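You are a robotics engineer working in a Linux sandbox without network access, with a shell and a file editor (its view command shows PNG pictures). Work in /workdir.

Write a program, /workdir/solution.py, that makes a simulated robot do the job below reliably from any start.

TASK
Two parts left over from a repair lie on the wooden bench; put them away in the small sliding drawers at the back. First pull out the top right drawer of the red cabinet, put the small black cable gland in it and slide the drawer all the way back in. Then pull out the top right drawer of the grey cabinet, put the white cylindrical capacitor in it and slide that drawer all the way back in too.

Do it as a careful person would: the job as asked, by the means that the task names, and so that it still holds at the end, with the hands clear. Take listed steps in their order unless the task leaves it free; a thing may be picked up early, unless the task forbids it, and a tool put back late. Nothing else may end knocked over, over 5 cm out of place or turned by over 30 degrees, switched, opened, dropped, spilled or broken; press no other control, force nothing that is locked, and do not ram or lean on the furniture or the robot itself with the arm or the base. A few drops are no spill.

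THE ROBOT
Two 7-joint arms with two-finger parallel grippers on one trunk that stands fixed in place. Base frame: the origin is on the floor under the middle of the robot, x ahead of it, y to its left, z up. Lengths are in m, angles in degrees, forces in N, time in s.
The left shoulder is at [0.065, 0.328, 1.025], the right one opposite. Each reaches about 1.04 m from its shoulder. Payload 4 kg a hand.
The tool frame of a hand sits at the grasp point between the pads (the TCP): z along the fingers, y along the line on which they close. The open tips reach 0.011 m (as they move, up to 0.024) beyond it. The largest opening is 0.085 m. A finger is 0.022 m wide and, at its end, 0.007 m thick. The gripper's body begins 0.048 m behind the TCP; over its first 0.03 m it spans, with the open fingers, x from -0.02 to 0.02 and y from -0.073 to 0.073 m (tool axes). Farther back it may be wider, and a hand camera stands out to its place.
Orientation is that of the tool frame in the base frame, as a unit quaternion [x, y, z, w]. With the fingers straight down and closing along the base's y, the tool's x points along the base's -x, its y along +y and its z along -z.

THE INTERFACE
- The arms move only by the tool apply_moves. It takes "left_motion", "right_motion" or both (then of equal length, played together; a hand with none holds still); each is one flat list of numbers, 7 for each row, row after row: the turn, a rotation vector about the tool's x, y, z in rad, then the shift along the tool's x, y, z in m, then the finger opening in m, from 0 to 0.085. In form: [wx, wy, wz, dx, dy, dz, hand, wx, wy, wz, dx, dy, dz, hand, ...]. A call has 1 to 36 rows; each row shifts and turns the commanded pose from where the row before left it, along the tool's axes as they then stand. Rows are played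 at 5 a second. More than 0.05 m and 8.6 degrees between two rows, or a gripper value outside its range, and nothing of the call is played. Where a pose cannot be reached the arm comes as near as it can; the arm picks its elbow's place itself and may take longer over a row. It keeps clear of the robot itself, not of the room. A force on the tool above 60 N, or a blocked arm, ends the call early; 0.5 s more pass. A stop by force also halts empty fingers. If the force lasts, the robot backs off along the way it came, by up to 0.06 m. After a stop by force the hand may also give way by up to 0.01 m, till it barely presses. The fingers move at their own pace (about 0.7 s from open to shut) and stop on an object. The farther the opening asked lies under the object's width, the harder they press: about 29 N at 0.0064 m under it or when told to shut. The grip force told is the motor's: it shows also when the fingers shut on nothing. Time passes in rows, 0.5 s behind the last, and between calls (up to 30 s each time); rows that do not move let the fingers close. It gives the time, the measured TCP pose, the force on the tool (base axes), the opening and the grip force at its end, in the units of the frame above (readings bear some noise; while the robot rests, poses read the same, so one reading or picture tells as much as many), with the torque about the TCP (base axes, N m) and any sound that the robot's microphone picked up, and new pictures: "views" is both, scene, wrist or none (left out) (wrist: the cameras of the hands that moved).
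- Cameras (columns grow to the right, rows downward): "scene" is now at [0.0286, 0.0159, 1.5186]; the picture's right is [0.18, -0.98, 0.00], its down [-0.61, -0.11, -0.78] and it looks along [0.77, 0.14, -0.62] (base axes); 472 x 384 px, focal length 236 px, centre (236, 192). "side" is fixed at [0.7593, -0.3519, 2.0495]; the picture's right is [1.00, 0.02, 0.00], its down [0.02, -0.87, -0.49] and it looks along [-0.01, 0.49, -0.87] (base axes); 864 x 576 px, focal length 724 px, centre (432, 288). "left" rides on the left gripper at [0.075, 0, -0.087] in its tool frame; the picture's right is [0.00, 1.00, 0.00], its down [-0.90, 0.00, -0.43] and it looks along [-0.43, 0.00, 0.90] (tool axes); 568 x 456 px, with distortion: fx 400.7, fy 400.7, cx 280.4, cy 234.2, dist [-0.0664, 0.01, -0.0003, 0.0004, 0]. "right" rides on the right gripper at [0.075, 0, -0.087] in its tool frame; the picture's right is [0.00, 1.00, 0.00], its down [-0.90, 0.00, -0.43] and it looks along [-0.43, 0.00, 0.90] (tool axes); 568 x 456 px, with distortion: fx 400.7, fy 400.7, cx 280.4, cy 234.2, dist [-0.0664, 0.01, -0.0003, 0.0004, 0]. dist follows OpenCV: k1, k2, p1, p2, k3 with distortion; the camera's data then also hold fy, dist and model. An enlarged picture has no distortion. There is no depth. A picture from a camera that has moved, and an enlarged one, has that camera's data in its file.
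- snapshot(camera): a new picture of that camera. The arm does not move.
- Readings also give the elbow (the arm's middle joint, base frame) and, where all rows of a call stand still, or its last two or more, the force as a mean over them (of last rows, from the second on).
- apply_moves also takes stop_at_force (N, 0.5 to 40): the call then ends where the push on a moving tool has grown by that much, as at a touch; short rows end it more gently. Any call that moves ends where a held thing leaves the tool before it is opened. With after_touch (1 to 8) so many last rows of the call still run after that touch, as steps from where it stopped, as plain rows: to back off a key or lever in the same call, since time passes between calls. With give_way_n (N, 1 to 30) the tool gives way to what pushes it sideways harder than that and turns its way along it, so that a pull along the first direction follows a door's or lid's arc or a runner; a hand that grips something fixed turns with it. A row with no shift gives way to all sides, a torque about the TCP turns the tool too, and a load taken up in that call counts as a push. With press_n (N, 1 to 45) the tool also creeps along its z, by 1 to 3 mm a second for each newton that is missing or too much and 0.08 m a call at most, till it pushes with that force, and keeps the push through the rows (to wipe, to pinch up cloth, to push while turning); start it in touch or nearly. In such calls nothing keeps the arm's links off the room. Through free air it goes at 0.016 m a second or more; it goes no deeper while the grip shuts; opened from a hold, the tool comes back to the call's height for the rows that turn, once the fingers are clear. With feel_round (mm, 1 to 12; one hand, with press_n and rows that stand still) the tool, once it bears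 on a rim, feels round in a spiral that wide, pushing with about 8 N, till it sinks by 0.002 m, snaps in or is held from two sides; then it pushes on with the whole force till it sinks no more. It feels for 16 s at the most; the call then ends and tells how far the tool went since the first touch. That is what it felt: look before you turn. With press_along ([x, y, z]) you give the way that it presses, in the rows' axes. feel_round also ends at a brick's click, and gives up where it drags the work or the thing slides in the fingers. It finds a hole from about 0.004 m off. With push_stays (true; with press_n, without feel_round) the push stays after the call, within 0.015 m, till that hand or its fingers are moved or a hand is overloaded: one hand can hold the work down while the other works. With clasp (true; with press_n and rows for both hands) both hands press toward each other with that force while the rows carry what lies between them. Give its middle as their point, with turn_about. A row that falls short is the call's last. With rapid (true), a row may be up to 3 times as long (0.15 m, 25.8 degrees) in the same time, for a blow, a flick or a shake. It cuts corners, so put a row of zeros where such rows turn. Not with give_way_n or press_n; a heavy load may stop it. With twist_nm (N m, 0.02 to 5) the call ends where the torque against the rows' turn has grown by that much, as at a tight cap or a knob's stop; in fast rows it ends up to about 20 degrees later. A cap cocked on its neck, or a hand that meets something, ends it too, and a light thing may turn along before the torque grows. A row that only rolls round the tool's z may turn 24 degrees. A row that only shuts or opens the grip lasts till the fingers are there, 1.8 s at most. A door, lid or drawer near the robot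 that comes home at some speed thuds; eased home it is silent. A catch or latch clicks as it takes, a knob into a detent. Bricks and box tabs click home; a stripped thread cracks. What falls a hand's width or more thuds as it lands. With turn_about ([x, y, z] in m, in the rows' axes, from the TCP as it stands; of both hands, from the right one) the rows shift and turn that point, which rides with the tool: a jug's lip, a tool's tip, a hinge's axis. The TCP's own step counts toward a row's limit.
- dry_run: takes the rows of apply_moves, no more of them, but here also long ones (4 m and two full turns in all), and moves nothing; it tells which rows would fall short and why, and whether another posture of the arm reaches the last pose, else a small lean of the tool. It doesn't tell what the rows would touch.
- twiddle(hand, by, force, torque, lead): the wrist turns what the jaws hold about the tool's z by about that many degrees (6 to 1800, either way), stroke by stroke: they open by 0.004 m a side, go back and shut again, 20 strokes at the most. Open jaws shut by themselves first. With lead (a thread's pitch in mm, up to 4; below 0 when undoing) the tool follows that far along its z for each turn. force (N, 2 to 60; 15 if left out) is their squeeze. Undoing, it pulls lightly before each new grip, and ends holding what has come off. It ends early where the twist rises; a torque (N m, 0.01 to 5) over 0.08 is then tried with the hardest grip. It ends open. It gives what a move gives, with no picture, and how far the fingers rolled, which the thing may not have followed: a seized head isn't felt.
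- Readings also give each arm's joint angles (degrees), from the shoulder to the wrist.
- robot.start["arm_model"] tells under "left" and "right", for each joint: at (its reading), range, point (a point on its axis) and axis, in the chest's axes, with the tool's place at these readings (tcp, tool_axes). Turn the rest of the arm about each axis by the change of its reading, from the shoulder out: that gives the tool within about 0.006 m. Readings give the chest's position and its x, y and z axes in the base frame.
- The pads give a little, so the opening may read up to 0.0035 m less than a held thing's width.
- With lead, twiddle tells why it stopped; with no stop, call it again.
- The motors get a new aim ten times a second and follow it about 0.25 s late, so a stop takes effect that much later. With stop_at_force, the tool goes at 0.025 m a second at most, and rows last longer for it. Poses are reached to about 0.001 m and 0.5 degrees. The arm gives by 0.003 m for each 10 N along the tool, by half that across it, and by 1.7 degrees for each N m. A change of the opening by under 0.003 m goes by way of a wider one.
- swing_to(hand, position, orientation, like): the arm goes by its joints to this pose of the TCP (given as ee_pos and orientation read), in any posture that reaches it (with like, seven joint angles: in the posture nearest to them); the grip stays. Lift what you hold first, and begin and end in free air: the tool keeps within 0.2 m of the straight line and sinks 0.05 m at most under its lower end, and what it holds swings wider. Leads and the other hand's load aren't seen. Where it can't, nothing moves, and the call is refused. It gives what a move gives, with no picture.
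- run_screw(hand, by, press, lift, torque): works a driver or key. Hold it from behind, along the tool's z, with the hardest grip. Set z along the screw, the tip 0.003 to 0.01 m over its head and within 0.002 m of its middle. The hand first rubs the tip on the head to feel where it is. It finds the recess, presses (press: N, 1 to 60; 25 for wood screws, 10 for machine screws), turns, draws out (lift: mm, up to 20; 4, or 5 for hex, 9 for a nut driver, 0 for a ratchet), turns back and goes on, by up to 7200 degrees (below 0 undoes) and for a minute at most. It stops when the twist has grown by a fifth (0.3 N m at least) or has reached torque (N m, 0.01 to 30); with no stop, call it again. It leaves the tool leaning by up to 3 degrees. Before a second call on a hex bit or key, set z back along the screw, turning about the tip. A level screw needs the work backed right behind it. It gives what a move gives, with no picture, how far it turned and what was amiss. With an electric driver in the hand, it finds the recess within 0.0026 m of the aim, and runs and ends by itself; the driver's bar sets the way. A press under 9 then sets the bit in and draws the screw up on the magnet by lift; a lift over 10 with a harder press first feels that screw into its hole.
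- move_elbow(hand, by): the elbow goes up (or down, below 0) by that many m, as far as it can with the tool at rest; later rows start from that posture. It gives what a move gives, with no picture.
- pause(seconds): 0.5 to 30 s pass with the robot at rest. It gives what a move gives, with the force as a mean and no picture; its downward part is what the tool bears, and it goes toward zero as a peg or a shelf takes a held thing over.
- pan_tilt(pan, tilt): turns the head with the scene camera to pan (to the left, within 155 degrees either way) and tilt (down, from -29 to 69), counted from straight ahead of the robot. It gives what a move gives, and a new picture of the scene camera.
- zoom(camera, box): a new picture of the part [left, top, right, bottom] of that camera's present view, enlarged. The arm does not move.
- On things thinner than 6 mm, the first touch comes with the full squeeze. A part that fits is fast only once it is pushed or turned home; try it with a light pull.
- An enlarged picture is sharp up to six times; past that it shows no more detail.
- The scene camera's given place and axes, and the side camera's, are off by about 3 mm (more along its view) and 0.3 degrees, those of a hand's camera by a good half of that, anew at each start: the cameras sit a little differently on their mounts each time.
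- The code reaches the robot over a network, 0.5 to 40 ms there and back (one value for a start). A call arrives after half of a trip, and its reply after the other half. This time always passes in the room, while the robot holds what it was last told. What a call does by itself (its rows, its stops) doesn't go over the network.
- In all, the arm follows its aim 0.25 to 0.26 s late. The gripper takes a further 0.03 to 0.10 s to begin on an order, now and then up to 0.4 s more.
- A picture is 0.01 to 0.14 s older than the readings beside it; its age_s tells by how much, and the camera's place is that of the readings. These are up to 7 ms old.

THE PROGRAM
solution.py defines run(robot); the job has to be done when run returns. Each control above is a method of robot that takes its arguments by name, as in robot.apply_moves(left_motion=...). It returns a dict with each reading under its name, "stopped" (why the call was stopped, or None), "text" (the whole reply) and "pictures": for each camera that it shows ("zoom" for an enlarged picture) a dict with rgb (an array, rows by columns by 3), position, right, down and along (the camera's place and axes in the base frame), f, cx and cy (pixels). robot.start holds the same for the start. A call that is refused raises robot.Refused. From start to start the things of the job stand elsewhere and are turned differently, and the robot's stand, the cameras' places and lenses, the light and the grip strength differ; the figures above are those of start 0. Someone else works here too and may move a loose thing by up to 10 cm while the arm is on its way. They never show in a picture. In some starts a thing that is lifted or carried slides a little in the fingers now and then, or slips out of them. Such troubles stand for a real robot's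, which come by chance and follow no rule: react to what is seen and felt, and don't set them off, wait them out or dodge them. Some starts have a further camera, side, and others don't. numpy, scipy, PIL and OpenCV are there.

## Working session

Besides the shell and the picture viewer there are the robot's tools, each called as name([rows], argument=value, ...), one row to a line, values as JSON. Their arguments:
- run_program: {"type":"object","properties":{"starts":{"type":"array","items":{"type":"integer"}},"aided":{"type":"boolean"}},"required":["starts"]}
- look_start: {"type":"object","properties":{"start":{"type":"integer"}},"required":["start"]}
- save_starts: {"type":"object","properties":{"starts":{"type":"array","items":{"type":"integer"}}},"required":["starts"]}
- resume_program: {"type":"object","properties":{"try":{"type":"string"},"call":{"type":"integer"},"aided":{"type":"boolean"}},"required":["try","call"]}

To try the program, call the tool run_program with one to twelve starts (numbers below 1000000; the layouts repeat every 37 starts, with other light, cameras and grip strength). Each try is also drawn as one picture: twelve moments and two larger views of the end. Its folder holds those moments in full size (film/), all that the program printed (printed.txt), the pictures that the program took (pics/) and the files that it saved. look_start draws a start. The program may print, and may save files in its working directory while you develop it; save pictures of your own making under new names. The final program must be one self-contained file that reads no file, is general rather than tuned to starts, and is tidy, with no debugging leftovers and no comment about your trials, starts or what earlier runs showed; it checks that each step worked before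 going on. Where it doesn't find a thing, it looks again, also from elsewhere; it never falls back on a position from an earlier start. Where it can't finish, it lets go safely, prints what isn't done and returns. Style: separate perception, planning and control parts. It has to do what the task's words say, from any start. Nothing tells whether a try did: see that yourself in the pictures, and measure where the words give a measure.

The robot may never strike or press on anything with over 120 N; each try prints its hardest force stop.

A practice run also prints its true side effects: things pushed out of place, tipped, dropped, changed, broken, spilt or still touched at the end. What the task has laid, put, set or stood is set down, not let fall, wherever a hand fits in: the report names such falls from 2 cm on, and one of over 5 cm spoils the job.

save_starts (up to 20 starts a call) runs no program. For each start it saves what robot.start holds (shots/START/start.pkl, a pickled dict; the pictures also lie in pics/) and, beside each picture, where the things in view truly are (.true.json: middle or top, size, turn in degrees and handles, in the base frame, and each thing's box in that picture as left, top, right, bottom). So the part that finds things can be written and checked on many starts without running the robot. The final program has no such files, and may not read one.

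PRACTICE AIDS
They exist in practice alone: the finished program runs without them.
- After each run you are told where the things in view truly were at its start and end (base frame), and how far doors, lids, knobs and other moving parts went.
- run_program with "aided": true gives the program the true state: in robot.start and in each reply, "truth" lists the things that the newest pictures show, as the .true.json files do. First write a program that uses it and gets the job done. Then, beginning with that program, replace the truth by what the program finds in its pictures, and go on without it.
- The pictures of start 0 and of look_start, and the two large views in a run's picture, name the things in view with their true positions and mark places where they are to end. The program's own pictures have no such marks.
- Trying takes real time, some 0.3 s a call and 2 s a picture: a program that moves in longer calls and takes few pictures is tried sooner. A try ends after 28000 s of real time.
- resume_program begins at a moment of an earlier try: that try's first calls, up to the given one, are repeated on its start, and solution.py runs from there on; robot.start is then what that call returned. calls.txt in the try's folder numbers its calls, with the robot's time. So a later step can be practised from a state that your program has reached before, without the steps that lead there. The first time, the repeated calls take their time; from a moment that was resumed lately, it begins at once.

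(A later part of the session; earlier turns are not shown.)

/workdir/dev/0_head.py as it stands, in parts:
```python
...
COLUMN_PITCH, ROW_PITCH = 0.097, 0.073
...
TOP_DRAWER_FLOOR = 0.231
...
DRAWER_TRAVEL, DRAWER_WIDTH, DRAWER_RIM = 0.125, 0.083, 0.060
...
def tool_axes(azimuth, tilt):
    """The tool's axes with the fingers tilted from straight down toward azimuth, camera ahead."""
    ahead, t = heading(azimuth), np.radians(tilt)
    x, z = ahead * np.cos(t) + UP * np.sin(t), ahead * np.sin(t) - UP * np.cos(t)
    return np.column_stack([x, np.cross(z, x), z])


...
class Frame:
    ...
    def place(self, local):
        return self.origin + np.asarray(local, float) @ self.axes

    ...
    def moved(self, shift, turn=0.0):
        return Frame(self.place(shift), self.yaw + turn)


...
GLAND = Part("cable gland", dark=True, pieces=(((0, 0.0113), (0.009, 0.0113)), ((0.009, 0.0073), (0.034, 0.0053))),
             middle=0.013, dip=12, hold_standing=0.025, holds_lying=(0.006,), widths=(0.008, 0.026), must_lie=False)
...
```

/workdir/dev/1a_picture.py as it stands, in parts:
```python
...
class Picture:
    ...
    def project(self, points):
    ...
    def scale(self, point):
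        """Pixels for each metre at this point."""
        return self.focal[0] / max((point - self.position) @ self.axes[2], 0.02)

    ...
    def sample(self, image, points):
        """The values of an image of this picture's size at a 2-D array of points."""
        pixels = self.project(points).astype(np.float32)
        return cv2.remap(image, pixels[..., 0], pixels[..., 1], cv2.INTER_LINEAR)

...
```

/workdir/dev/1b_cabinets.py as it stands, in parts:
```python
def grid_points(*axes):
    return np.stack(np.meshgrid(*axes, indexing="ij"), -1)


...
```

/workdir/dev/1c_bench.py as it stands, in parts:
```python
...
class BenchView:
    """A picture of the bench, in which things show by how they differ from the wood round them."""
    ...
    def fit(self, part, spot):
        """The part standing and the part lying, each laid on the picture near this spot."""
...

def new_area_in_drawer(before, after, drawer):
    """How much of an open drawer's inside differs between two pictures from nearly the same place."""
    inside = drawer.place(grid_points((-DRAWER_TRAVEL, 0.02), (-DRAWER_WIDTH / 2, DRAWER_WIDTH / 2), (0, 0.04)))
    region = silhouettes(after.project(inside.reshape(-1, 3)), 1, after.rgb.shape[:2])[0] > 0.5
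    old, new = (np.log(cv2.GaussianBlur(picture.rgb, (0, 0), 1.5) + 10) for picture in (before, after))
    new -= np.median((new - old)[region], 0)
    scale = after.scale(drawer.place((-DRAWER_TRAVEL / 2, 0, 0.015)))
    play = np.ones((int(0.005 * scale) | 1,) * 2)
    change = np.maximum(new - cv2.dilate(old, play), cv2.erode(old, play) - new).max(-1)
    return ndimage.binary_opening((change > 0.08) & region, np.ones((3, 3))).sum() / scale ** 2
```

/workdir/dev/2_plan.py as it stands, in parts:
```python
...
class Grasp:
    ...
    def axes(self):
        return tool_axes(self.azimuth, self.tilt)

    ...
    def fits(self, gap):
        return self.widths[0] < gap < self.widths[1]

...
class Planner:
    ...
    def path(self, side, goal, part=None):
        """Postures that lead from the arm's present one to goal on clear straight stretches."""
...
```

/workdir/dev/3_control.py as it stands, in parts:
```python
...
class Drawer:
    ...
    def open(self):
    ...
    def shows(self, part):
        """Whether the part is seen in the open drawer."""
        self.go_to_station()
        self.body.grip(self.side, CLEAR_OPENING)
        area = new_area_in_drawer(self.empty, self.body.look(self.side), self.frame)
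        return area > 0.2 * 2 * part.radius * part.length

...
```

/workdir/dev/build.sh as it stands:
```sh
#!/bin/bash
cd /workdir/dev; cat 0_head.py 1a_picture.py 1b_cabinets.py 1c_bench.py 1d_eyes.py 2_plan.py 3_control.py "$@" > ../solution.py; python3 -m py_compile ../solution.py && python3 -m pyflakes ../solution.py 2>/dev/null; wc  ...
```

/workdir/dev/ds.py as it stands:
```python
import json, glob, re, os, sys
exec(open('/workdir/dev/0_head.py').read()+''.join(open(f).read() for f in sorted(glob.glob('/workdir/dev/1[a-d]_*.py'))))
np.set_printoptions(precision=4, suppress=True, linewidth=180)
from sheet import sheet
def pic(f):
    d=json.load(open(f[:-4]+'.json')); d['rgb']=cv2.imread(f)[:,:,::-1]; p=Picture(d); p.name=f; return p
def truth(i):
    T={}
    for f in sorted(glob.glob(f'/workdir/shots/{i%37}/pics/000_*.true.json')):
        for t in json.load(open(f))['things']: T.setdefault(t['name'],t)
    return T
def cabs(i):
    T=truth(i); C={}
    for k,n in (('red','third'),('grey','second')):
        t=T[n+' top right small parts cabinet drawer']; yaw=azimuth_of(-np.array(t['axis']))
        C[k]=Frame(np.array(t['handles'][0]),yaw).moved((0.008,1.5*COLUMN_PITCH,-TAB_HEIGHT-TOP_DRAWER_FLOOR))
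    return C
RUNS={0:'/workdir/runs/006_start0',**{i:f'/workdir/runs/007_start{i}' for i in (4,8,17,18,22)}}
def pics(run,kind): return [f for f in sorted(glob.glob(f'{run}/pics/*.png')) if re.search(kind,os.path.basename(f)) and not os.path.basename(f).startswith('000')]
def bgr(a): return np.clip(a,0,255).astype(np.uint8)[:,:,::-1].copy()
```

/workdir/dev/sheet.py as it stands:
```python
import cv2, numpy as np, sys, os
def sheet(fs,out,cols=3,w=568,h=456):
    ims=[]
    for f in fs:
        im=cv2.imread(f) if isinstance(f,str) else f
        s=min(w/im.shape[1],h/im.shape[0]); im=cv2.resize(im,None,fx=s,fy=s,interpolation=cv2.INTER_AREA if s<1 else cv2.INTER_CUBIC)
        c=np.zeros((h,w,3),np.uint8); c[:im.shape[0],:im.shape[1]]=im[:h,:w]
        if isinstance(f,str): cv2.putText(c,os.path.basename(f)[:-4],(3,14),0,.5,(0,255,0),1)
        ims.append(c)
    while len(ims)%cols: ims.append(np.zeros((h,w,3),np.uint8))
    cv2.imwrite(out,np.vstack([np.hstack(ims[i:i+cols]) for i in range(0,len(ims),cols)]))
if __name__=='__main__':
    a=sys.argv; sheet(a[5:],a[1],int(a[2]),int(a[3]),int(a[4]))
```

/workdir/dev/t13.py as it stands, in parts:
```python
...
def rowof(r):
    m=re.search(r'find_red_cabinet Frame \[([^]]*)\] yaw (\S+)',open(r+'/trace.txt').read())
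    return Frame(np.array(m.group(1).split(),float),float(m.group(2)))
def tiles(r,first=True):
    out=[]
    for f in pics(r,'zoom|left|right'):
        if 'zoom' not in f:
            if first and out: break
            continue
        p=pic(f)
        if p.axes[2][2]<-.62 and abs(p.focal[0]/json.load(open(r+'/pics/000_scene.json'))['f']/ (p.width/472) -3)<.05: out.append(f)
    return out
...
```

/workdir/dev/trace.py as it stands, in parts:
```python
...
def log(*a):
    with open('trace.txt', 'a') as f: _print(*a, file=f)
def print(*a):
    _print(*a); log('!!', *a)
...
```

run_program(starts=[4,10,11,12,13,14], aided=true)

```text
start 4: the program ran to its end; ended at 662 s after 289 calls; force stops 0; side effects: none; picture: runs/013_start4/film.png
truly, at the start (base frame, m): third top right small parts cabinet drawer middle [0.551, -0.842, 1.098], slid to 0.0 (shut 0.0, open 0.125); cable gland middle [0.494, -0.248, 0.867], turned 106.0 degrees; third top right small parts cabinet drawer inside top [0.552, -0.843, 1.081], turned -135.0 degrees; second top right small parts cabinet drawer middle [0.855, -0.538, 1.098], slid to 0.0 (shut 0.0, open 0.125); capacitor middle [0.247, -0.387, 0.881], turned 83.0 degrees; returned pump middle [0.131, -0.632, 0.99], turned -115.0 degrees
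truly, at the end (base frame, m): third top right small parts cabinet drawer middle [0.551, -0.842, 1.098], slid to -0.0 (shut 0.0, open 0.125); cable gland middle [0.518, -0.597, 0.867], turned 158.0 degrees; third top right small parts cabinet drawer inside top [0.552, -0.843, 1.081], turned -135.0 degrees; second top right small parts cabinet drawer middle [0.855, -0.538, 1.098], slid to -0.0 (shut 0.0, open 0.125); capacitor middle [0.857, -0.531, 1.096], turned 49.0 degrees; returned pump middle [0.008, -0.71, 0.99], turned -150.0 degrees; oil can middle [0.057, -0.933, 0.943], turned -135.0 degrees; fourth top right small parts cabinet drawer middle [0.247, -1.146, 1.098], slid to 0.0 (shut 0.0, open 0.125); fourth top third small parts cabinet drawer middle [0.316, -1.077, 1.098], slid to 0.0 (shut 0.0, open 0.125); fourth second right small parts cabinet drawer middle [0.247, -1.146, 1.025], slid to 0.0 (shut 0.0, open 0.125)
truly, parts that move: third top right small parts cabinet drawer slides from 0 (shut) to 125 (open) mm: 0 at the start, 0 to 124.8 on the way, -0 at the end; second top right small parts cabinet drawer slides from 0 (shut) to 125 (open) mm: 0 at the start, 0 to 124.8 on the way, -0 at the end; third top left small parts cabinet drawer slides from 0 (shut) to 125 (open) mm: 0 at the start, 0 to 0 on the way, 0 at the end; third top second small parts cabinet drawer slides from 0 (shut) to 125 (open) mm: 0 at the start, 0 to 0 on the way, 0 at the end; third top third small parts cabinet drawer slides from 0 (shut) to 125 (open) mm: 0 at the start, 0 to 0 on the way, 0 at the end; third second left small parts cabinet drawer slides from 0 (shut) to 125 (open) mm: 0 at the start, 0 to 0 on the way, 0 at the end; third second second small parts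 cabinet drawer slides from 0 (shut) to 125 (open) mm: 0 at the start, 0 to 0 on the way, 0 at the end; second second right small parts cabinet drawer slides from 0 (shut) to 125 (open) mm: 0 at the start, 0 to 0 on the way, 0 at the end
Trying again: the cable gland slipped out of the fingers.
Trying again: no hand can get at the cable gland.
Trying again: the cable gland is nowhere in sight.
Trying again: no hand can get at the cable gland.
Trying again: no hand can get at the cable gland.
Trying again: the cable gland is nowhere in sight.
Trying again: the capacitor slipped out of the fingers.
Not done: putting the cable gland away in the red cabinet: no hand can get at the cable gland.

start 10: the program ran to its end; ended at 402 s after 194 calls; force stops 0; side effects: none; picture: runs/013_start10/film.png
truly, at the start (base frame, m): third top right small parts cabinet drawer middle [0.985, -0.205, 1.098], slid to 0.0 (shut 0.0, open 0.125); cable gland middle [0.569, 0.113, 0.867], turned 61.0 degrees; third top right small parts cabinet drawer inside top [0.987, -0.205, 1.081], turned -90.0 degrees; second top right small parts cabinet drawer middle [0.985, 0.225, 1.098], slid to 0.0 (shut 0.0, open 0.125); capacitor middle [0.506, -0.171, 0.881], turned 3.0 degrees; returned pump middle [0.54, -0.354, 0.99], turned -70.0 degrees; returned pump middle [0.508, -0.497, 0.99], turned -105.0 degrees; ear defenders middle [0.714, 0.4, 0.891], turned -90.0 degrees; safety goggles middle [0.75, -0.4, 0.887], turned -80.0 degrees; wire brush middle [0.52, 0.65, 0.87], turned -5.0 degrees
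truly, at the end (base frame, m): third top right small parts cabinet drawer middle [0.985, -0.205, 1.098], slid to -0.0 (shut 0.0, open 0.125); cable gland middle [0.63, 0.046, 0.859], turned -102.0 degrees; third top right small parts cabinet drawer inside top [0.987, -0.205, 1.081], turned -90.0 degrees; second top right small parts cabinet drawer middle [0.985, 0.225, 1.098], slid to -0.0 (shut 0.0, open 0.125); capacitor middle [0.988, 0.223, 1.096], turned 89.0 degrees; second top right small parts cabinet drawer inside top [0.987, 0.225, 1.081], turned -90.0 degrees
truly, parts that move: third top right small parts cabinet drawer slides from 0 (shut) to 125 (open) mm: 0 at the start, 0 to 124.8 on the way, -0 at the end; second top right small parts cabinet drawer slides from 0 (shut) to 125 (open) mm: 0 at the start, 0 to 124.8 on the way, -0 at the end; fourth top second small parts cabinet drawer slides from 0 (shut) to 125 (open) mm: 0 at the start, 0 to 0 on the way, 0 at the end; fourth top third small parts cabinet drawer slides from 0 (shut) to 125 (open) mm: 0 at the start, 0 to 0 on the way, 0 at the end; fourth top left small parts cabinet drawer slides from 0 (shut) to 125 (open) mm: 0 at the start, 0 to 0 on the way, 0 at the end; fourth second second small parts cabinet drawer slides from 0 (shut) to 125 (open) mm: 0 at the start, 0 to 0 on the way, 0 at the end; fourth top right small parts cabinet drawer slides from 0 (shut) to 125 (open) mm: 0 at the start, 0 to 0 on the way, 0 at the end; fourth second third small parts cabinet drawer slides from 0 (shut) to 125 (open) mm: 0 at the start, 0 to 0 on the way, 0 at the end
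Trying again: the cable gland slipped out of the fingers.
Trying again: the capacitor slipped out of the fingers.
Trying again: the capacitor had to be moved to a better place first.
Both parts are put away, and both drawers are shut.

start 11: the program ran to its end; ended at 459 s after 217 calls; force stops 0; side effects: none; picture: runs/013_start11/film.png
truly, at the start (base frame, m): third top right small parts cabinet drawer middle [0.985, -0.205, 1.098], slid to 0.0 (shut 0.0, open 0.125); cable gland middle [0.483, 0.017, 0.867], turned 65.0 degrees; second top right small parts cabinet drawer middle [0.985, 0.225, 1.098], slid to 0.0 (shut 0.0, open 0.125); capacitor middle [0.626, -0.15, 0.881], turned -65.0 degrees; second top right small parts cabinet drawer inside top [0.987, 0.225, 1.081], turned -90.0 degrees; returned pump middle [0.54, -0.354, 0.99], turned -70.0 degrees; returned pump middle [0.508, -0.497, 0.99], turned -105.0 degrees; ear defenders middle [0.67, 0.4, 0.891], turned -90.0 degrees; safety goggles middle [0.75, -0.4, 0.887], turned -80.0 degrees; wire brush middle [0.52, 0.65, 0.87], turned -5.0 degrees
truly, at the end (base frame, m): third top right small parts cabinet drawer middle [0.985, -0.205, 1.098], slid to -0.0 (shut 0.0, open 0.125); cable gland middle [0.892, -0.143, 0.859], turned -179.0 degrees; third top right small parts cabinet drawer inside top [0.987, -0.205, 1.081], turned -90.0 degrees; second top right small parts cabinet drawer middle [0.985, 0.225, 1.098], slid to -0.0 (shut 0.0, open 0.125); capacitor middle [0.99, 0.204, 1.096], turned 94.0 degrees; second top right small parts cabinet drawer inside top [0.987, 0.225, 1.081], turned -90.0 degrees
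truly, parts that move: third top right small parts cabinet drawer slides from 0 (shut) to 125 (open) mm: 0 at the start, 0 to 124.8 on the way, -0 at the end; second top right small parts cabinet drawer slides from 0 (shut) to 125 (open) mm: 0 at the start, 0 to 124.8 on the way, -0 at the end; fourth top second small parts cabinet drawer slides from 0 (shut) to 125 (open) mm: 0 at the start, 0 to 0 on the way, 0 at the end; fourth top left small parts cabinet drawer slides from 0 (shut) to 125 (open) mm: 0 at the start, 0 to 0 on the way, 0 at the end; fourth top third small parts cabinet drawer slides from 0 (shut) to 125 (open) mm: 0 at the start, 0 to 0 on the way, 0 at the end; fourth second second small parts cabinet drawer slides from 0 (shut) to 125 (open) mm: 0 at the start, 0 to 0 on the way, 0 at the end; fourth second left small parts cabinet drawer slides from 0 (shut) to 125 (open) mm: 0 at the start, 0 to 0 on the way, 0 at the end; fourth top right small parts cabinet drawer slides from 0 (shut) to 125 (open) mm: 0 at the start, 0 to 0 on the way, 0 at the end
Trying again: the cable gland slipped out of the fingers.
Trying again: the cable gland is nowhere in sight.
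Trying again: the capacitor slipped out of the fingers.
Both parts are put away, and both drawers are shut.

start 12: the program ran to its end; ended at 455 s after 218 calls; force stops 0; side effects: none; picture: runs/013_start12/film.png
truly, at the start (base frame, m): third top right small parts cabinet drawer middle [0.835, -0.255, 1.098], slid to 0.0 (shut 0.0, open 0.125); cable gland middle [0.329, 0.112, 0.867], turned -161.0 degrees; third top right small parts cabinet drawer inside top [0.837, -0.255, 1.081], turned -90.0 degrees; second top right small parts cabinet drawer middle [0.835, 0.175, 1.098], slid to 0.0 (shut 0.0, open 0.125); capacitor middle [0.396, -0.148, 0.881], turned 170.0 degrees; second top right small parts cabinet drawer inside top [0.837, 0.175, 1.081], turned -90.0 degrees; returned pump middle [0.39, -0.404, 0.99], turned -70.0 degrees; returned pump middle [0.358, -0.547, 0.99], turned -105.0 degrees; safety goggles middle [0.6, -0.45, 0.887], turned -80.0 degrees; ear defenders middle [0.63, 0.419, 0.891], turned -90.0 degrees; wire brush middle [0.37, 0.6, 0.87], turned -5.0 degrees
truly, at the end (base frame, m): third top right small parts cabinet drawer middle [0.835, -0.255, 1.098], slid to -0.0 (shut 0.0, open 0.125); cable gland middle [0.838, -0.254, 1.098], turned 41.0 degrees; third top right small parts cabinet drawer inside top [0.837, -0.255, 1.081], turned -90.0 degrees; second top right small parts cabinet drawer middle [0.835, 0.175, 1.098], slid to -0.0 (shut 0.0, open 0.125); capacitor middle [0.825, 0.166, 1.095], turned -89.0 degrees; second top right small parts cabinet drawer inside top [0.837, 0.175, 1.081], turned -90.0 degrees
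truly, parts that move: third top right small parts cabinet drawer slides from 0 (shut) to 125 (open) mm: 0 at the start, 0 to 124.8 on the way, -0 at the end; second top right small parts cabinet drawer slides from 0 (shut) to 125 (open) mm: 0 at the start, 0 to 124.8 on the way, -0 at the end; fourth top second small parts cabinet drawer slides from 0 (shut) to 125 (open) mm: 0 at the start, 0 to 0 on the way, 0 at the end; fourth top left small parts cabinet drawer slides from 0 (shut) to 125 (open) mm: 0 at the start, 0 to 0 on the way, 0 at the end; fourth top right small parts cabinet drawer slides from 0 (shut) to 125 (open) mm: 0 at the start, 0 to 0 on the way, 0 at the end; fourth top third small parts cabinet drawer slides from 0 (shut) to 125 (open) mm: 0 at the start, 0 to 0 on the way, 0 at the end; fourth second right small parts cabinet drawer slides from 0 (shut) to 125 (open) mm: 0 at the start, 0 to 0 on the way, 0 at the end; third top third small parts cabinet drawer slides from 0 (shut) to 125 (open) mm: 0 at the start, 0 to 0 on the way, 0 at the end
Trying again: the cable gland slipped out of the fingers.
Trying again: the capacitor slipped out of the fingers.
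Both parts are put away, and both drawers are shut.

start 13: the program ran to its end; ended at 676 s after 320 calls; force stops 0; side effects: none; picture: runs/013_start13/film.png
truly, at the start (base frame, m): third top right small parts cabinet drawer middle [0.985, -0.255, 1.098], slid to 0.0 (shut 0.0, open 0.125); cable gland middle [0.58, 0.093, 0.867], turned 85.0 degrees; second top right small parts cabinet drawer middle [0.985, 0.175, 1.098], slid to 0.0 (shut 0.0, open 0.125); capacitor middle [0.67, -0.114, 0.881], turned -158.0 degrees; returned pump middle [0.54, -0.404, 0.99], turned -70.0 degrees; returned pump middle [0.508, -0.547, 0.99], turned -105.0 degrees; wire brush middle [0.52, 0.6, 0.87], turned -5.0 degrees; safety goggles middle [0.75, -0.45, 0.887], turned -80.0 degrees; ear defenders middle [0.78, 0.396, 0.891], turned -90.0 degrees
truly, at the end (base frame, m): third top right small parts cabinet drawer middle [0.985, -0.255, 1.098], slid to -0.0 (shut 0.0, open 0.125); cable gland middle [0.89, -0.028, 0.859], turned 141.0 degrees; second top right small parts cabinet drawer middle [0.985, 0.175, 1.098], slid to -0.0 (shut 0.0, open 0.125); capacitor middle [0.778, 0.155, 0.865], turned -54.0 degrees; second top right small parts cabinet drawer inside top [0.987, 0.175, 1.081], turned -90.0 degrees
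truly, parts that move: third top right small parts cabinet drawer slides from 0 (shut) to 125 (open) mm: 0 at the start, 0 to 124.8 on the way, -0 at the end; second top right small parts cabinet drawer slides from 0 (shut) to 125 (open) mm: 0 at the start, 0 to 124.8 on the way, -0 at the end; third top third small parts cabinet drawer slides from 0 (shut) to 125 (open) mm: 0 at the start, 0 to 0 on the way, 0 at the end; third second right small parts cabinet drawer slides from 0 (shut) to 125 (open) mm: 0 at the start, 0 to 0 on the way, 0 at the end; fourth top left small parts cabinet drawer slides from 0 (shut) to 125 (open) mm: 0 at the start, 0 to 0 on the way, 0 at the end; third second third small parts cabinet drawer slides from 0 (shut) to 125 (open) mm: 0 at the start, 0 to 0 on the way, 0 at the end; third top second small parts cabinet drawer slides from 0 (shut) to 125 (open) mm: 0 at the start, 0 to 0 on the way, 0 at the end; fourth second left small parts cabinet drawer slides from 0 (shut) to 125 (open) mm: 0 at the start, 0 to 0 on the way, 0 at the end
Trying again: the cable gland slipped out of the fingers.
Trying again: no hand can get at the cable gland.
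Trying again: no hand can get at the cable gland.
Trying again: no hand can get at the cable gland.
Trying again: the capacitor slipped out of the fingers.
Trying again: no hand can get at the capacitor.
Trying again: the capacitor is nowhere in sight.
Trying again: no hand can get at the capacitor.
Trying again: the capacitor is nowhere in sight.
Trying again: no hand can get at the capacitor.
Not done: putting the capacitor away in the grey cabinet: the capacitor is nowhere in sight.

start 14: the program ran to its end; ended at 692 s after 304 calls; force stops 0; side effects: none; picture: runs/013_start14/film.png
truly, at the start (base frame, m): third top right small parts cabinet drawer middle [0.935, -0.255, 1.098], slid to 0.0 (shut 0.0, open 0.125); cable gland middle [0.441, 0.114, 0.867], turned 47.0 degrees; third top right small parts cabinet drawer inside top [0.937, -0.255, 1.081], turned -90.0 degrees; second top right small parts cabinet drawer middle [0.935, 0.175, 1.098], slid to 0.0 (shut 0.0, open 0.125); capacitor middle [0.601, -0.167, 0.881], turned -146.0 degrees; returned pump middle [0.49, -0.404, 0.99], turned -70.0 degrees; returned pump middle [0.458, -0.547, 0.99], turned -105.0 degrees; wire brush middle [0.47, 0.6, 0.87], turned -5.0 degrees; safety goggles middle [0.7, -0.45, 0.887], turned -80.0 degrees; ear defenders middle [0.73, 0.398, 0.891], turned -90.0 degrees
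truly, at the end (base frame, m): third top right small parts cabinet drawer middle [0.935, -0.255, 1.098], slid to -0.0 (shut 0.0, open 0.125); cable gland middle [0.621, -0.08, 0.859], turned -105.0 degrees; second top right small parts cabinet drawer middle [0.935, 0.175, 1.098], slid to -0.0 (shut 0.0, open 0.125); capacitor middle [0.934, 0.176, 1.096], turned -90.0 degrees
truly, parts that move: third top right small parts cabinet drawer slides from 0 (shut) to 125 (open) mm: 0 at the start, 0 to 124.8 on the way, -0 at the end; second top right small parts cabinet drawer slides from 0 (shut) to 125 (open) mm: 0 at the start, 0 to 124.8 on the way, -0 at the end; fourth top right small parts cabinet drawer slides from 0 (shut) to 125 (open) mm: 0 at the start, 0 to 0 on the way, 0 at the end; fourth top third small parts cabinet drawer slides from 0 (shut) to 125 (open) mm: 0 at the start, 0 to 0 on the way, 0 at the end; fourth second right small parts cabinet drawer slides from 0 (shut) to 125 (open) mm: 0 at the start, 0 to 0 on the way, 0 at the end; fourth second third small parts cabinet drawer slides from 0 (shut) to 125 (open) mm: 0 at the start, 0 to 0 on the way, 0 at the end; fourth top second small parts cabinet drawer slides from 0 (shut) to 125 (open) mm: 0 at the start, 0 to 0 on the way, 0 at the end; fourth second second small parts cabinet drawer slides from 0 (shut) to 125 (open) mm: 0 at the start, 0 to 0 on the way, 0 at the end
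Trying again: the cable gland slipped out of the fingers.
Trying again: no hand can get at the cable gland.
Trying again: no hand can get at the cable gland.
Trying again: no hand can get at the cable gland.
Trying again: the cable gland does not stay where it is seen.
Trying again: the cable gland does not stay where it is seen.
Trying again: the capacitor slipped out of the fingers.
Trying again: the capacitor does not stay where it is seen.
Not done: putting the cable gland away in the red cabinet: the cable gland does not stay where it is seen.
```

```bash
cd /workdir; cp -r runs/013_* data/; for i in 4 10 11 12 13 14; do echo "== $i"; grep -E '^  > (find_parts|find_from|choose|new_area|held)|^!!|REFUSED|STOP' runs/013_start$i/trace.txt | sed -E 's/ +/ /g; s/\[ /[/g; s/ tilt ([0-9]+) yaw (-?[0-9.]+)/ t\1 y\2/g; s/cable gland/gl/g; s/capacitor/cap/g; s/Trying again: //; s/new_area_in_drawer/area/; s/standing match/st/g; s/ match//g' | cut -c1-170 | awk 'NR>3' | head -${N:-26}; done
```

```text
== 4
!! the gl slipped out of the fingers.
 > area 0.00002
 > find_parts gl mid [1.3754 0.1086 0.8582] lying -57 0.49 TRUE [0.518, -0.597, 0.867] t180 y158.0; cap mid [0.251 -0.3931 0.8764] st 0.92 TRUE [0.247, -0.387, 0.881] t0 
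!! no hand can get at the gl.
 > area 0.00001
 > find_parts cap mid [0.251 -0.393 0.8764] st 0.92 TRUE [0.247, -0.387, 0.881] t0 y83.0
 > find_parts cap mid [0.2512 -0.3933 0.8764] st 0.91 TRUE [0.247, -0.387, 0.881] t0 y83.0
!! the gl is nowhere in sight.
 > area 0.00008
 > find_parts gl mid [1.3752 0.1098 0.8582] lying -57 0.49 TRUE [0.518, -0.597, 0.867] t180 y158.0; cap mid [0.2511 -0.3931 0.8764] st 0.92 TRUE [0.247, -0.387, 0.881] t0
!! no hand can get at the gl.
 > area 0.00010
 > find_parts cap mid [0.2511 -0.3931 0.8764] st 0.92 TRUE [0.247, -0.387, 0.881] t0 y83.0
 > find_parts cap mid [0.2511 -0.3932 0.8764] st 0.91 TRUE [0.247, -0.387, 0.881] t0 y83.0
 > find_from_hand gl mid [0.1654 -0.6566 0.8607] lying -121 0.50 TRUE [0.518, -0.597, 0.867] t180 y158.0
!! no hand can get at the gl.
 > area 0.00000
 > find_parts cap mid [0.2511 -0.3931 0.8764] st 0.92 TRUE [0.247, -0.387, 0.881] t0 y83.0
 > find_parts cap mid [0.2512 -0.3932 0.8764] st 0.91 TRUE [0.247, -0.387, 0.881] t0 y83.0
!! the gl is nowhere in sight.
 > area 0.00000
 > find_parts gl mid [1.3752 0.1084 0.8582] lying -57 0.49 TRUE [0.518, -0.597, 0.867] t180 y158.0; cap mid [0.2511 -0.3932 0.8764] st 0.91 TRUE [0.247, -0.387, 0.881] t0
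 > find_parts cap mid [0.2511 -0.3931 0.8764] st 0.92 TRUE [0.247, -0.387, 0.881] t0 y83.0
 > choose_grasp Grasp right az -15 tilt -15 [0.2526 -0.3935 0.9079]
 > find_from_hand cap mid [0.2468 -0.3876 0.8776] st 0.94 TRUE [0.247, -0.387, 0.881] t0 y83.0
!! the cap slipped out of the fingers.
== 10
!! the gl slipped out of the fingers.
 > area 0.00056
 > find_parts cap mid [0.5106 -0.1745 0.866 ] st 0.90 TRUE [0.506, -0.171, 0.881] t0 y3.0
 > choose_grasp Grasp left az -30 tilt 5 [0.5101 -0.1743 0.8974]
 > find_from_hand cap mid [0.5085 -0.172 0.8814] st 0.92 TRUE [0.506, -0.171, 0.881] t0 y3.0
!! the cap slipped out of the fingers.
 > area 0.00005
 > find_parts cap mid [0.7535 0.1335 0.8538] lying 97 0.95 TRUE [0.748, 0.139, 0.865] t90 y7.0
 > choose_grasp Grasp right az 79 tilt 55 [0.7515 0.1238 0.8681]
 > find_from_hand cap mid [0.7467 0.1314 0.8692] lying 97 0.88 TRUE [0.748, 0.139, 0.865] t90 y7.0
 > held: true [-4.8589 -1.5856 26.9975] tilt 90 planned [-6. 0. 16.3383] tilt 90
!! the cap had to be moved to a better place first.
 > choose_grasp Grasp left az 270 tilt 5 [0.6595 0.1113 0.8855]
 > find_from_hand cap mid [0.6611 0.1276 0.8692] lying 101 0.94 TRUE [0.659, 0.134, 0.865] t90 y11.0
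 > held: true [-20.9397 0.1239 19.3645] tilt 130 planned [-13.9505 0. 15.2052] tilt 130
 > area 0.00183
!! Both parts are put away, and both drawers are shut.
== 11
!! the gl slipped out of the fingers.
 > area 0.00013
 > find_parts cap mid [0.6331 -0.1519 0.8667] st 0.90 TRUE [0.626, -0.15, 0.881] t0 y-65.0
 > find_parts cap mid [0.6332 -0.1519 0.8667] st 0.90 TRUE [0.626, -0.15, 0.881] t0 y-65.0
!! the gl is nowhere in sight.
 > area 0.00019
 > find_parts cap mid [0.6338 -0.152 0.8667] st 0.90 TRUE [0.626, -0.15, 0.881] t0 y-65.0
 > choose_grasp Grasp left az -30 tilt 15 [0.6325 -0.1512 0.8983]
 > find_from_hand cap mid [0.6258 -0.152 0.8791] st 0.95 TRUE [0.626, -0.15, 0.881] t0 y-65.0
!! the cap slipped out of the fingers.
 > area 0.00000
 > find_parts cap mid [0.7851 0.0726 0.8667] st 0.79 TRUE [0.791, 0.073, 0.865] t90 y98.0
 > choose_grasp Grasp left az 0 tilt 25 [0.7823 0.0726 0.8986]
 > find_from_hand cap mid [0.7954 0.0718 0.8669] lying 9 0.94 TRUE [0.791, 0.073, 0.865] t90 y98.0
 > choose_grasp Grasp left az 9 tilt 35 [0.8038 0.0731 0.8837]
 > find_from_hand cap mid [0.795 0.0718 0.8669] lying -171 0.94 TRUE [0.791, 0.073, 0.865] t90 y98.0
 > choose_grasp Grasp left az 9 tilt 35 [0.8035 0.0731 0.8837]
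 > find_from_hand cap mid [0.795 0.0717 0.8669] lying -172 0.94 TRUE [0.791, 0.073, 0.865] t90 y98.0
 > held: true [-21.8717 -0.5783 7.3609] tilt 100 planned [-16.649 0. 8.8818] tilt 100
 > area 0.00186
!! Both parts are put away, and both drawers are shut.
== 12
!! the gl slipped out of the fingers.
 > area 0.00000
 > find_parts gl mid [0.563 -0.075 0.864] st 0.63 TRUE [0.563, -0.075, 0.867] t0 y84.0; cap mid [0.3964 -0.1492 0.874 ] st 0.94 TRUE [0.396, -0.148, 0.881] t0 y170.0
 > choose_grasp Grasp right az 45 tilt 25 [0.5608 -0.0772 0.8905]
 > find_from_hand gl mid [0.5616 -0.0739 0.8689] st 0.78 TRUE [0.563, -0.075, 0.867] t0 y84.0
 > held: true [-8.0778 -0.1556 27.092 ] tilt 10 planned [-8.3809 0. 25.2592] tilt 10
 > area 0.00071
 > find_parts cap mid [0.3964 -0.1492 0.874 ] st 0.94 TRUE [0.396, -0.148, 0.881] t0 y170.0
 > choose_grasp Grasp left az 60 tilt -15 [0.3972 -0.1478 0.9056]
 > find_from_hand cap mid [0.3944 -0.149 0.8744] st 0.89 TRUE [0.396, -0.148, 0.881] t0 y170.0
!! the cap slipped out of the fingers.
 > area 0.00000
 > find_parts cap mid [0.5924 0.1178 0.8618] lying -49 0.95 TRUE [0.596, 0.115, 0.865] t90 y41.0
 > choose_grasp Grasp left az -49 tilt 55 [0.5772 0.135 0.8761]
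 > find_from_hand cap mid [0.5939 0.1178 0.8622] lying 131 0.95 TRUE [0.596, 0.115, 0.865] t90 y41.0
 > choose_grasp Grasp left az 311 tilt 55 [0.5787 0.135 0.8765]
 > find_from_hand cap mid [0.5938 0.1176 0.8622] lying -48 0.95 TRUE [0.596, 0.115, 0.865] t90 y41.0
 > choose_grasp Grasp left az -48 tilt 55 [0.5786 0.1348 0.8765]
 > find_from_hand cap mid [0.5938 0.1176 0.8622] lying -49 0.95 TRUE [0.596, 0.115, 0.865] t90 y41.0
 > held: true [6.5048 0.19 29.2252] tilt 110 planned [1.4565 0. 26.9872] tilt 110
 > area 0.00176
!! Both parts are put away, and both drawers are shut.
== 13
!! the gl slipped out of the fingers.
 > area 0.00002
 > find_parts gl mid [0.904 0.9259 0.8591] lying 88 0.57 TRUE [0.89, -0.028, 0.859] t101 y141.0; cap mid [0.6736 -0.1129 0.8773] st 0.88 TRUE [0.67, -0.114, 0.881] t0 y-1
!! no hand can get at the gl.
 > area 0.00000
 > find_parts gl mid [0.9075 0.565 0.8591] lying -90 0.53 TRUE [0.89, -0.028, 0.859] t101 y141.0; cap mid [0.6741 -0.1131 0.8773] st 0.88 TRUE [0.67, -0.114, 0.881] t0 y-
!! no hand can get at the gl.
 > area 0.00005
 > find_parts gl mid [0.9032 0.8422 0.8591] lying -86 0.48 TRUE [0.89, -0.028, 0.859] t101 y141.0; cap mid [0.6738 -0.1129 0.8773] st 0.88 TRUE [0.67, -0.114, 0.881] t0 y
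!! no hand can get at the gl.
 > area 0.00025
 > find_parts cap mid [0.6735 -0.1129 0.8773] st 0.88 TRUE [0.67, -0.114, 0.881] t0 y-158.0
 > choose_grasp Grasp left az -15 tilt 25 [0.6708 -0.1122 0.9091]
 > find_from_hand cap mid [0.6696 -0.1141 0.8753] st 0.95 TRUE [0.67, -0.114, 0.881] t0 y-158.0
!! the cap slipped out of the fingers.
 > area 0.00000
 > find_parts cap mid [0.7766 0.1538 0.8651] lying 37 0.93 TRUE [0.778, 0.155, 0.865] t90 y-54.0
!! no hand can get at the cap.
 > area 0.00000
 > find_parts 
 > find_parts 
!! the cap is nowhere in sight.
 > area 0.00005
 > find_parts cap mid [0.7766 0.1538 0.8651] lying 37 0.93 TRUE [0.778, 0.155, 0.865] t90 y-54.0
!! no hand can get at the cap.
 > area 0.00000
== 14
!! the gl slipped out of the fingers.
 > area 0.00000
 > find_parts gl mid [0.8556 0.5533 0.8592] lying -91 0.55 TRUE [0.621, -0.08, 0.859] t101 y-105.0; cap mid [0.6017 -0.1729 0.8773] st 0.86 TRUE [0.601, -0.167, 0.881] t0
!! no hand can get at the gl.
 > area 0.00004
 > find_parts gl mid [0.5372 -0.6073 0.8592] lying 129 0.48 TRUE [0.621, -0.08, 0.859] t101 y-105.0; cap mid [0.6017 -0.1728 0.8773] st 0.87 TRUE [0.601, -0.167, 0.881] t
!! no hand can get at the gl.
 > area 0.00000
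 > find_parts gl mid [0.8536 0.9085 0.8592] lying 91 0.55 TRUE [0.621, -0.08, 0.859] t101 y-105.0; cap mid [0.602 -0.1729 0.8773] st 0.87 TRUE [0.601, -0.167, 0.881] t0 y
!! no hand can get at the gl.
 > area 0.00000
 > find_parts cap mid [0.6019 -0.1728 0.8773] st 0.86 TRUE [0.601, -0.167, 0.881] t0 y-146.0
 > find_parts cap mid [0.602 -0.1729 0.8773] st 0.86 TRUE [0.601, -0.167, 0.881] t0 y-146.0
 > find_from_hand gl mid [0.6235 -0.084 0.8581] lying -12 0.57 TRUE [0.621, -0.08, 0.859] t101 y-105.0
 > choose_grasp Grasp right az -12 tilt 55 [0.6027 -0.0797 0.875 ]
 > find_from_hand gl mid [0.6229 -0.0808 0.8662] st 0.62 TRUE [0.621, -0.08, 0.859] t101 y-105.0
 > choose_grasp Grasp right az -60 tilt 55 [0.6173 -0.071 0.8895]
 > find_from_hand gl mid [0.6222 -0.0797 0.8581] lying -7 0.63 TRUE [0.621, -0.08, 0.859] t101 y-105.0
 > choose_grasp Grasp right az -7 tilt 55 [0.6012 -0.077 0.875 ]
 > find_from_hand gl mid [0.6228 -0.0809 0.8662] st 0.62 TRUE [0.621, -0.08, 0.859] t101 y-105.0
 > choose_grasp Grasp right az -60 tilt 55 [0.6171 -0.0711 0.8895]
 > find_from_hand gl mid [0.6225 -0.0797 0.8581] lying -7 0.63 TRUE [0.621, -0.08, 0.859] t101 y-105.0
!! the gl does not stay where it is seen.
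 > choose_grasp Grasp right az -7 tilt 55 [0.6014 -0.0769 0.875 ]
 > find_from_hand gl mid [0.6228 -0.0808 0.8662] st 0.62 TRUE [0.621, -0.08, 0.859] t101 y-105.0
 > choose_grasp Grasp right az -60 tilt 55 [0.6171 -0.071 0.8895]
```

```bash
cd /workdir/dev; cat > t14.py <<'E'
from ds import *
def station_pics(r):
    i=int(r.split('start')[1]); C=cabs(i); out={'red':[],'grey':[]}
    for f in pics(r,'left|right'):
        p=pic(f)
        for k in C:
            d=C[k].moved((0,-1.5*COLUMN_PITCH,TOP_DRAWER_FLOOR)); cam=d.place((-0.18,0,0.12))+tool_axes(d.yaw,60)@[0.075,0,-0.087]
            if np.linalg.norm(p.position-cam)<.02: out[k].append((p,d))
    return out
if __name__=='__main__':
  ims=[]
  for r in sys.argv[1:]:
    for k,L in station_pics(r).items():
        for p,d in L[2:]:
            a=new_area_in_drawer(L[1][0],p,d)
            if 0.00009<a and k=='red' and len(ims)<12:
                print(r,p.name[-14:],'%.5f'%a,(1000*(p.position-L[1][0].position)).round(1),np.degrees(Rotation.from_matrix(p.axes@L[1][0].axes.T).as_rotvec()).round(2))
                ims+= [bgr(x.rgb[60:360,150:420]) for x in (L[1][0],p)]
  ims+=[0*ims[0]]*(12-len(ims)); cv2.imwrite('/tmp/s.png',np.vstack([np.hstack(ims[:6]),np.hstack(ims[6:12])]))
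E
python3 t14.py ../data/013_start{10,11,13,4}
```

```text
../data/013_start10 /083_right.png 0.00035 [ 1.9 -1.8  2.1] [-0.14  0.09  0.1 ]
../data/013_start13 /123_right.png 0.00025 [0.8 1.6 1.5] [-0.2  -0.2  -0.12]
../data/013_start4 /131_right.png 0.00020 [ 1.8 -1.3 -0.1] [-0.22 -0.27 -0.04]
../data/013_start4 /145_right.png 0.00019 [ 1.4 -1.7 -0.2] [-0.22 -0.13 -0.31]
```

View /tmp/s.png

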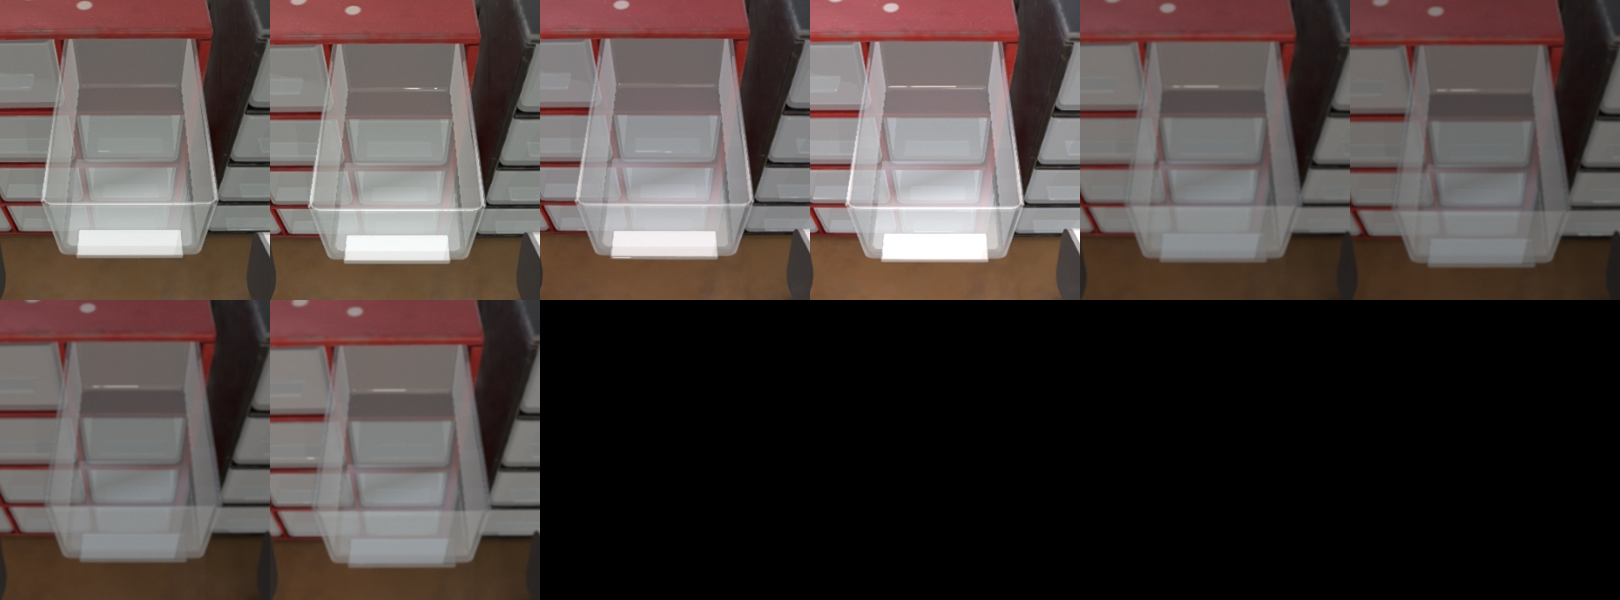

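```bash
cd /workdir/dev; python3 - <<'E'
s=open('1c_bench.py').read()
a=s.index('def new_area_in_drawer')
s=s[:a]+'''def new_area_in_drawer(before, after, drawer):
    """How much of an open drawer's floor differs between two pictures from nearly the same place."""
    cell = 0.001
    inside = grid_points(np.arange(0.006 - DRAWER_TRAVEL, 0.035, cell),
                         np.arange(-DRAWER_WIDTH / 2, DRAWER_WIDTH / 2, cell), [0.012])[:, :, 0]
    old, new = (picture.sample(np.log(cv2.GaussianBlur(picture.rgb, (0, 0), 1.5) + 10), drawer.place(inside))
                for picture in (before, after))
    new -= np.median(new - old, (0, 1))
    play = np.ones((5, 5))
    change = np.maximum(new - cv2.dilate(old, play), cv2.erode(old, play) - new).max(-1)
    return ndimage.binary_opening(change > 0.08, np.ones((4, 4))).sum() * cell ** 2


'''
open('1c_bench.py','w').write(s)
E
cat > t15.py <<'E'
from t14 import *
for k in ('red','grey'):
  A=[]
  for r in sorted(glob.glob('../data/0*')):
    if r<'../data/009': continue
    L=station_pics(r)[k]
    if len(L)>2 and not r.endswith('010_start4'): A+=[(round(1e6*new_area_in_drawer(L[1][0],p,d)),r[-11:].split('/')[-1]) for p,d in L[2:]]
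  print(k,' '.join('%d'%a if a<20 or a>600 else '%d(%s)'%(a,r) for a,r in sorted(A)))
E
python3 t15.py
```

```text
red 0 0 0 0 0 0 0 0 0 0 0 0 0 0 0 0 0 36(013_start10) 36(013_start13) 168(013_start13) 656 686 739 762 835 850 876 880 902 908 919
grey 0 0 0 0 0 0 0 0 0 0 0 44(013_start4) 96(013_start13) 1540 1921 2046 2050 2105 2123 2230 2249 2278 2356 2363 2474 2476 2511 2691
```

```bash
cd /workdir/dev; sed -i 's/return area > 0.2 \* 2 \* part.radius \* part.length/return area > 0.9 * part.radius * part.length/' 3_control.py; cat > t16.py <<'E'
from t13 import *
D={4:(0.518,-0.597,0.867),11:(0.892,-0.143,0.859),13:(0.89,-0.028,0.859),14:(0.621,-0.08,0.859),10:(0.63,0.046,0.859)}
def views(i):
    r=f'../data/013_start{i}'; c=np.array(D[i]); out=[]; last=[]
    for f in pics(r,'zoom|left|right'):
        if int(os.path.basename(f)[:3])<75: continue
        p=pic(f)
        if p.shows(c,15) and p.axes[2][2]>-1.1 and (c-p.position)@p.axes[2]>0:
            key=np.r_[p.position,p.project(c)/3000]
            if any(np.linalg.norm(key-k)<.02 for k in last): continue
            last.append(key); out.append(p)
    return r,c,out
if __name__=='__main__':
  rows=[]
  for i in D:
    r,c,P=views(i); L=[]
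    P=[p for p in P if 'zoom' in p.name][:2]+sorted([p for p in P if 'zoom' not in p.name],key=lambda p:np.linalg.norm(p.position-c))[:6]
    for p in P:
        h=int(.045*p.scale(c)); im=cv2.resize(cv2.getRectSubPix(bgr(p.rgb),(2*h,2*h),tuple(p.project(c))),(200,200),interpolation=cv2.INTER_CUBIC)
        v=BenchView(p,rowof(r) if 'zoom' in p.name else cabs(i)['red']); fits=v.fit(GLAND,np.r_[c[:2],v.level])
        cv2.putText(im,'%d %s %.2f/%.2f'%(i,p.name.split('/')[-1][:5],fits[0].match,fits[-1].match),(2,14),0,.5,(0,255,0),1); L.append(im)
    rows.append(np.hstack(L+[np.zeros((200,200,3),np.uint8)]*(8-len(L))))
  cv2.imwrite('/tmp/s.png',np.vstack(rows))
E
python3 t16.py
```

```text
(no output)
```

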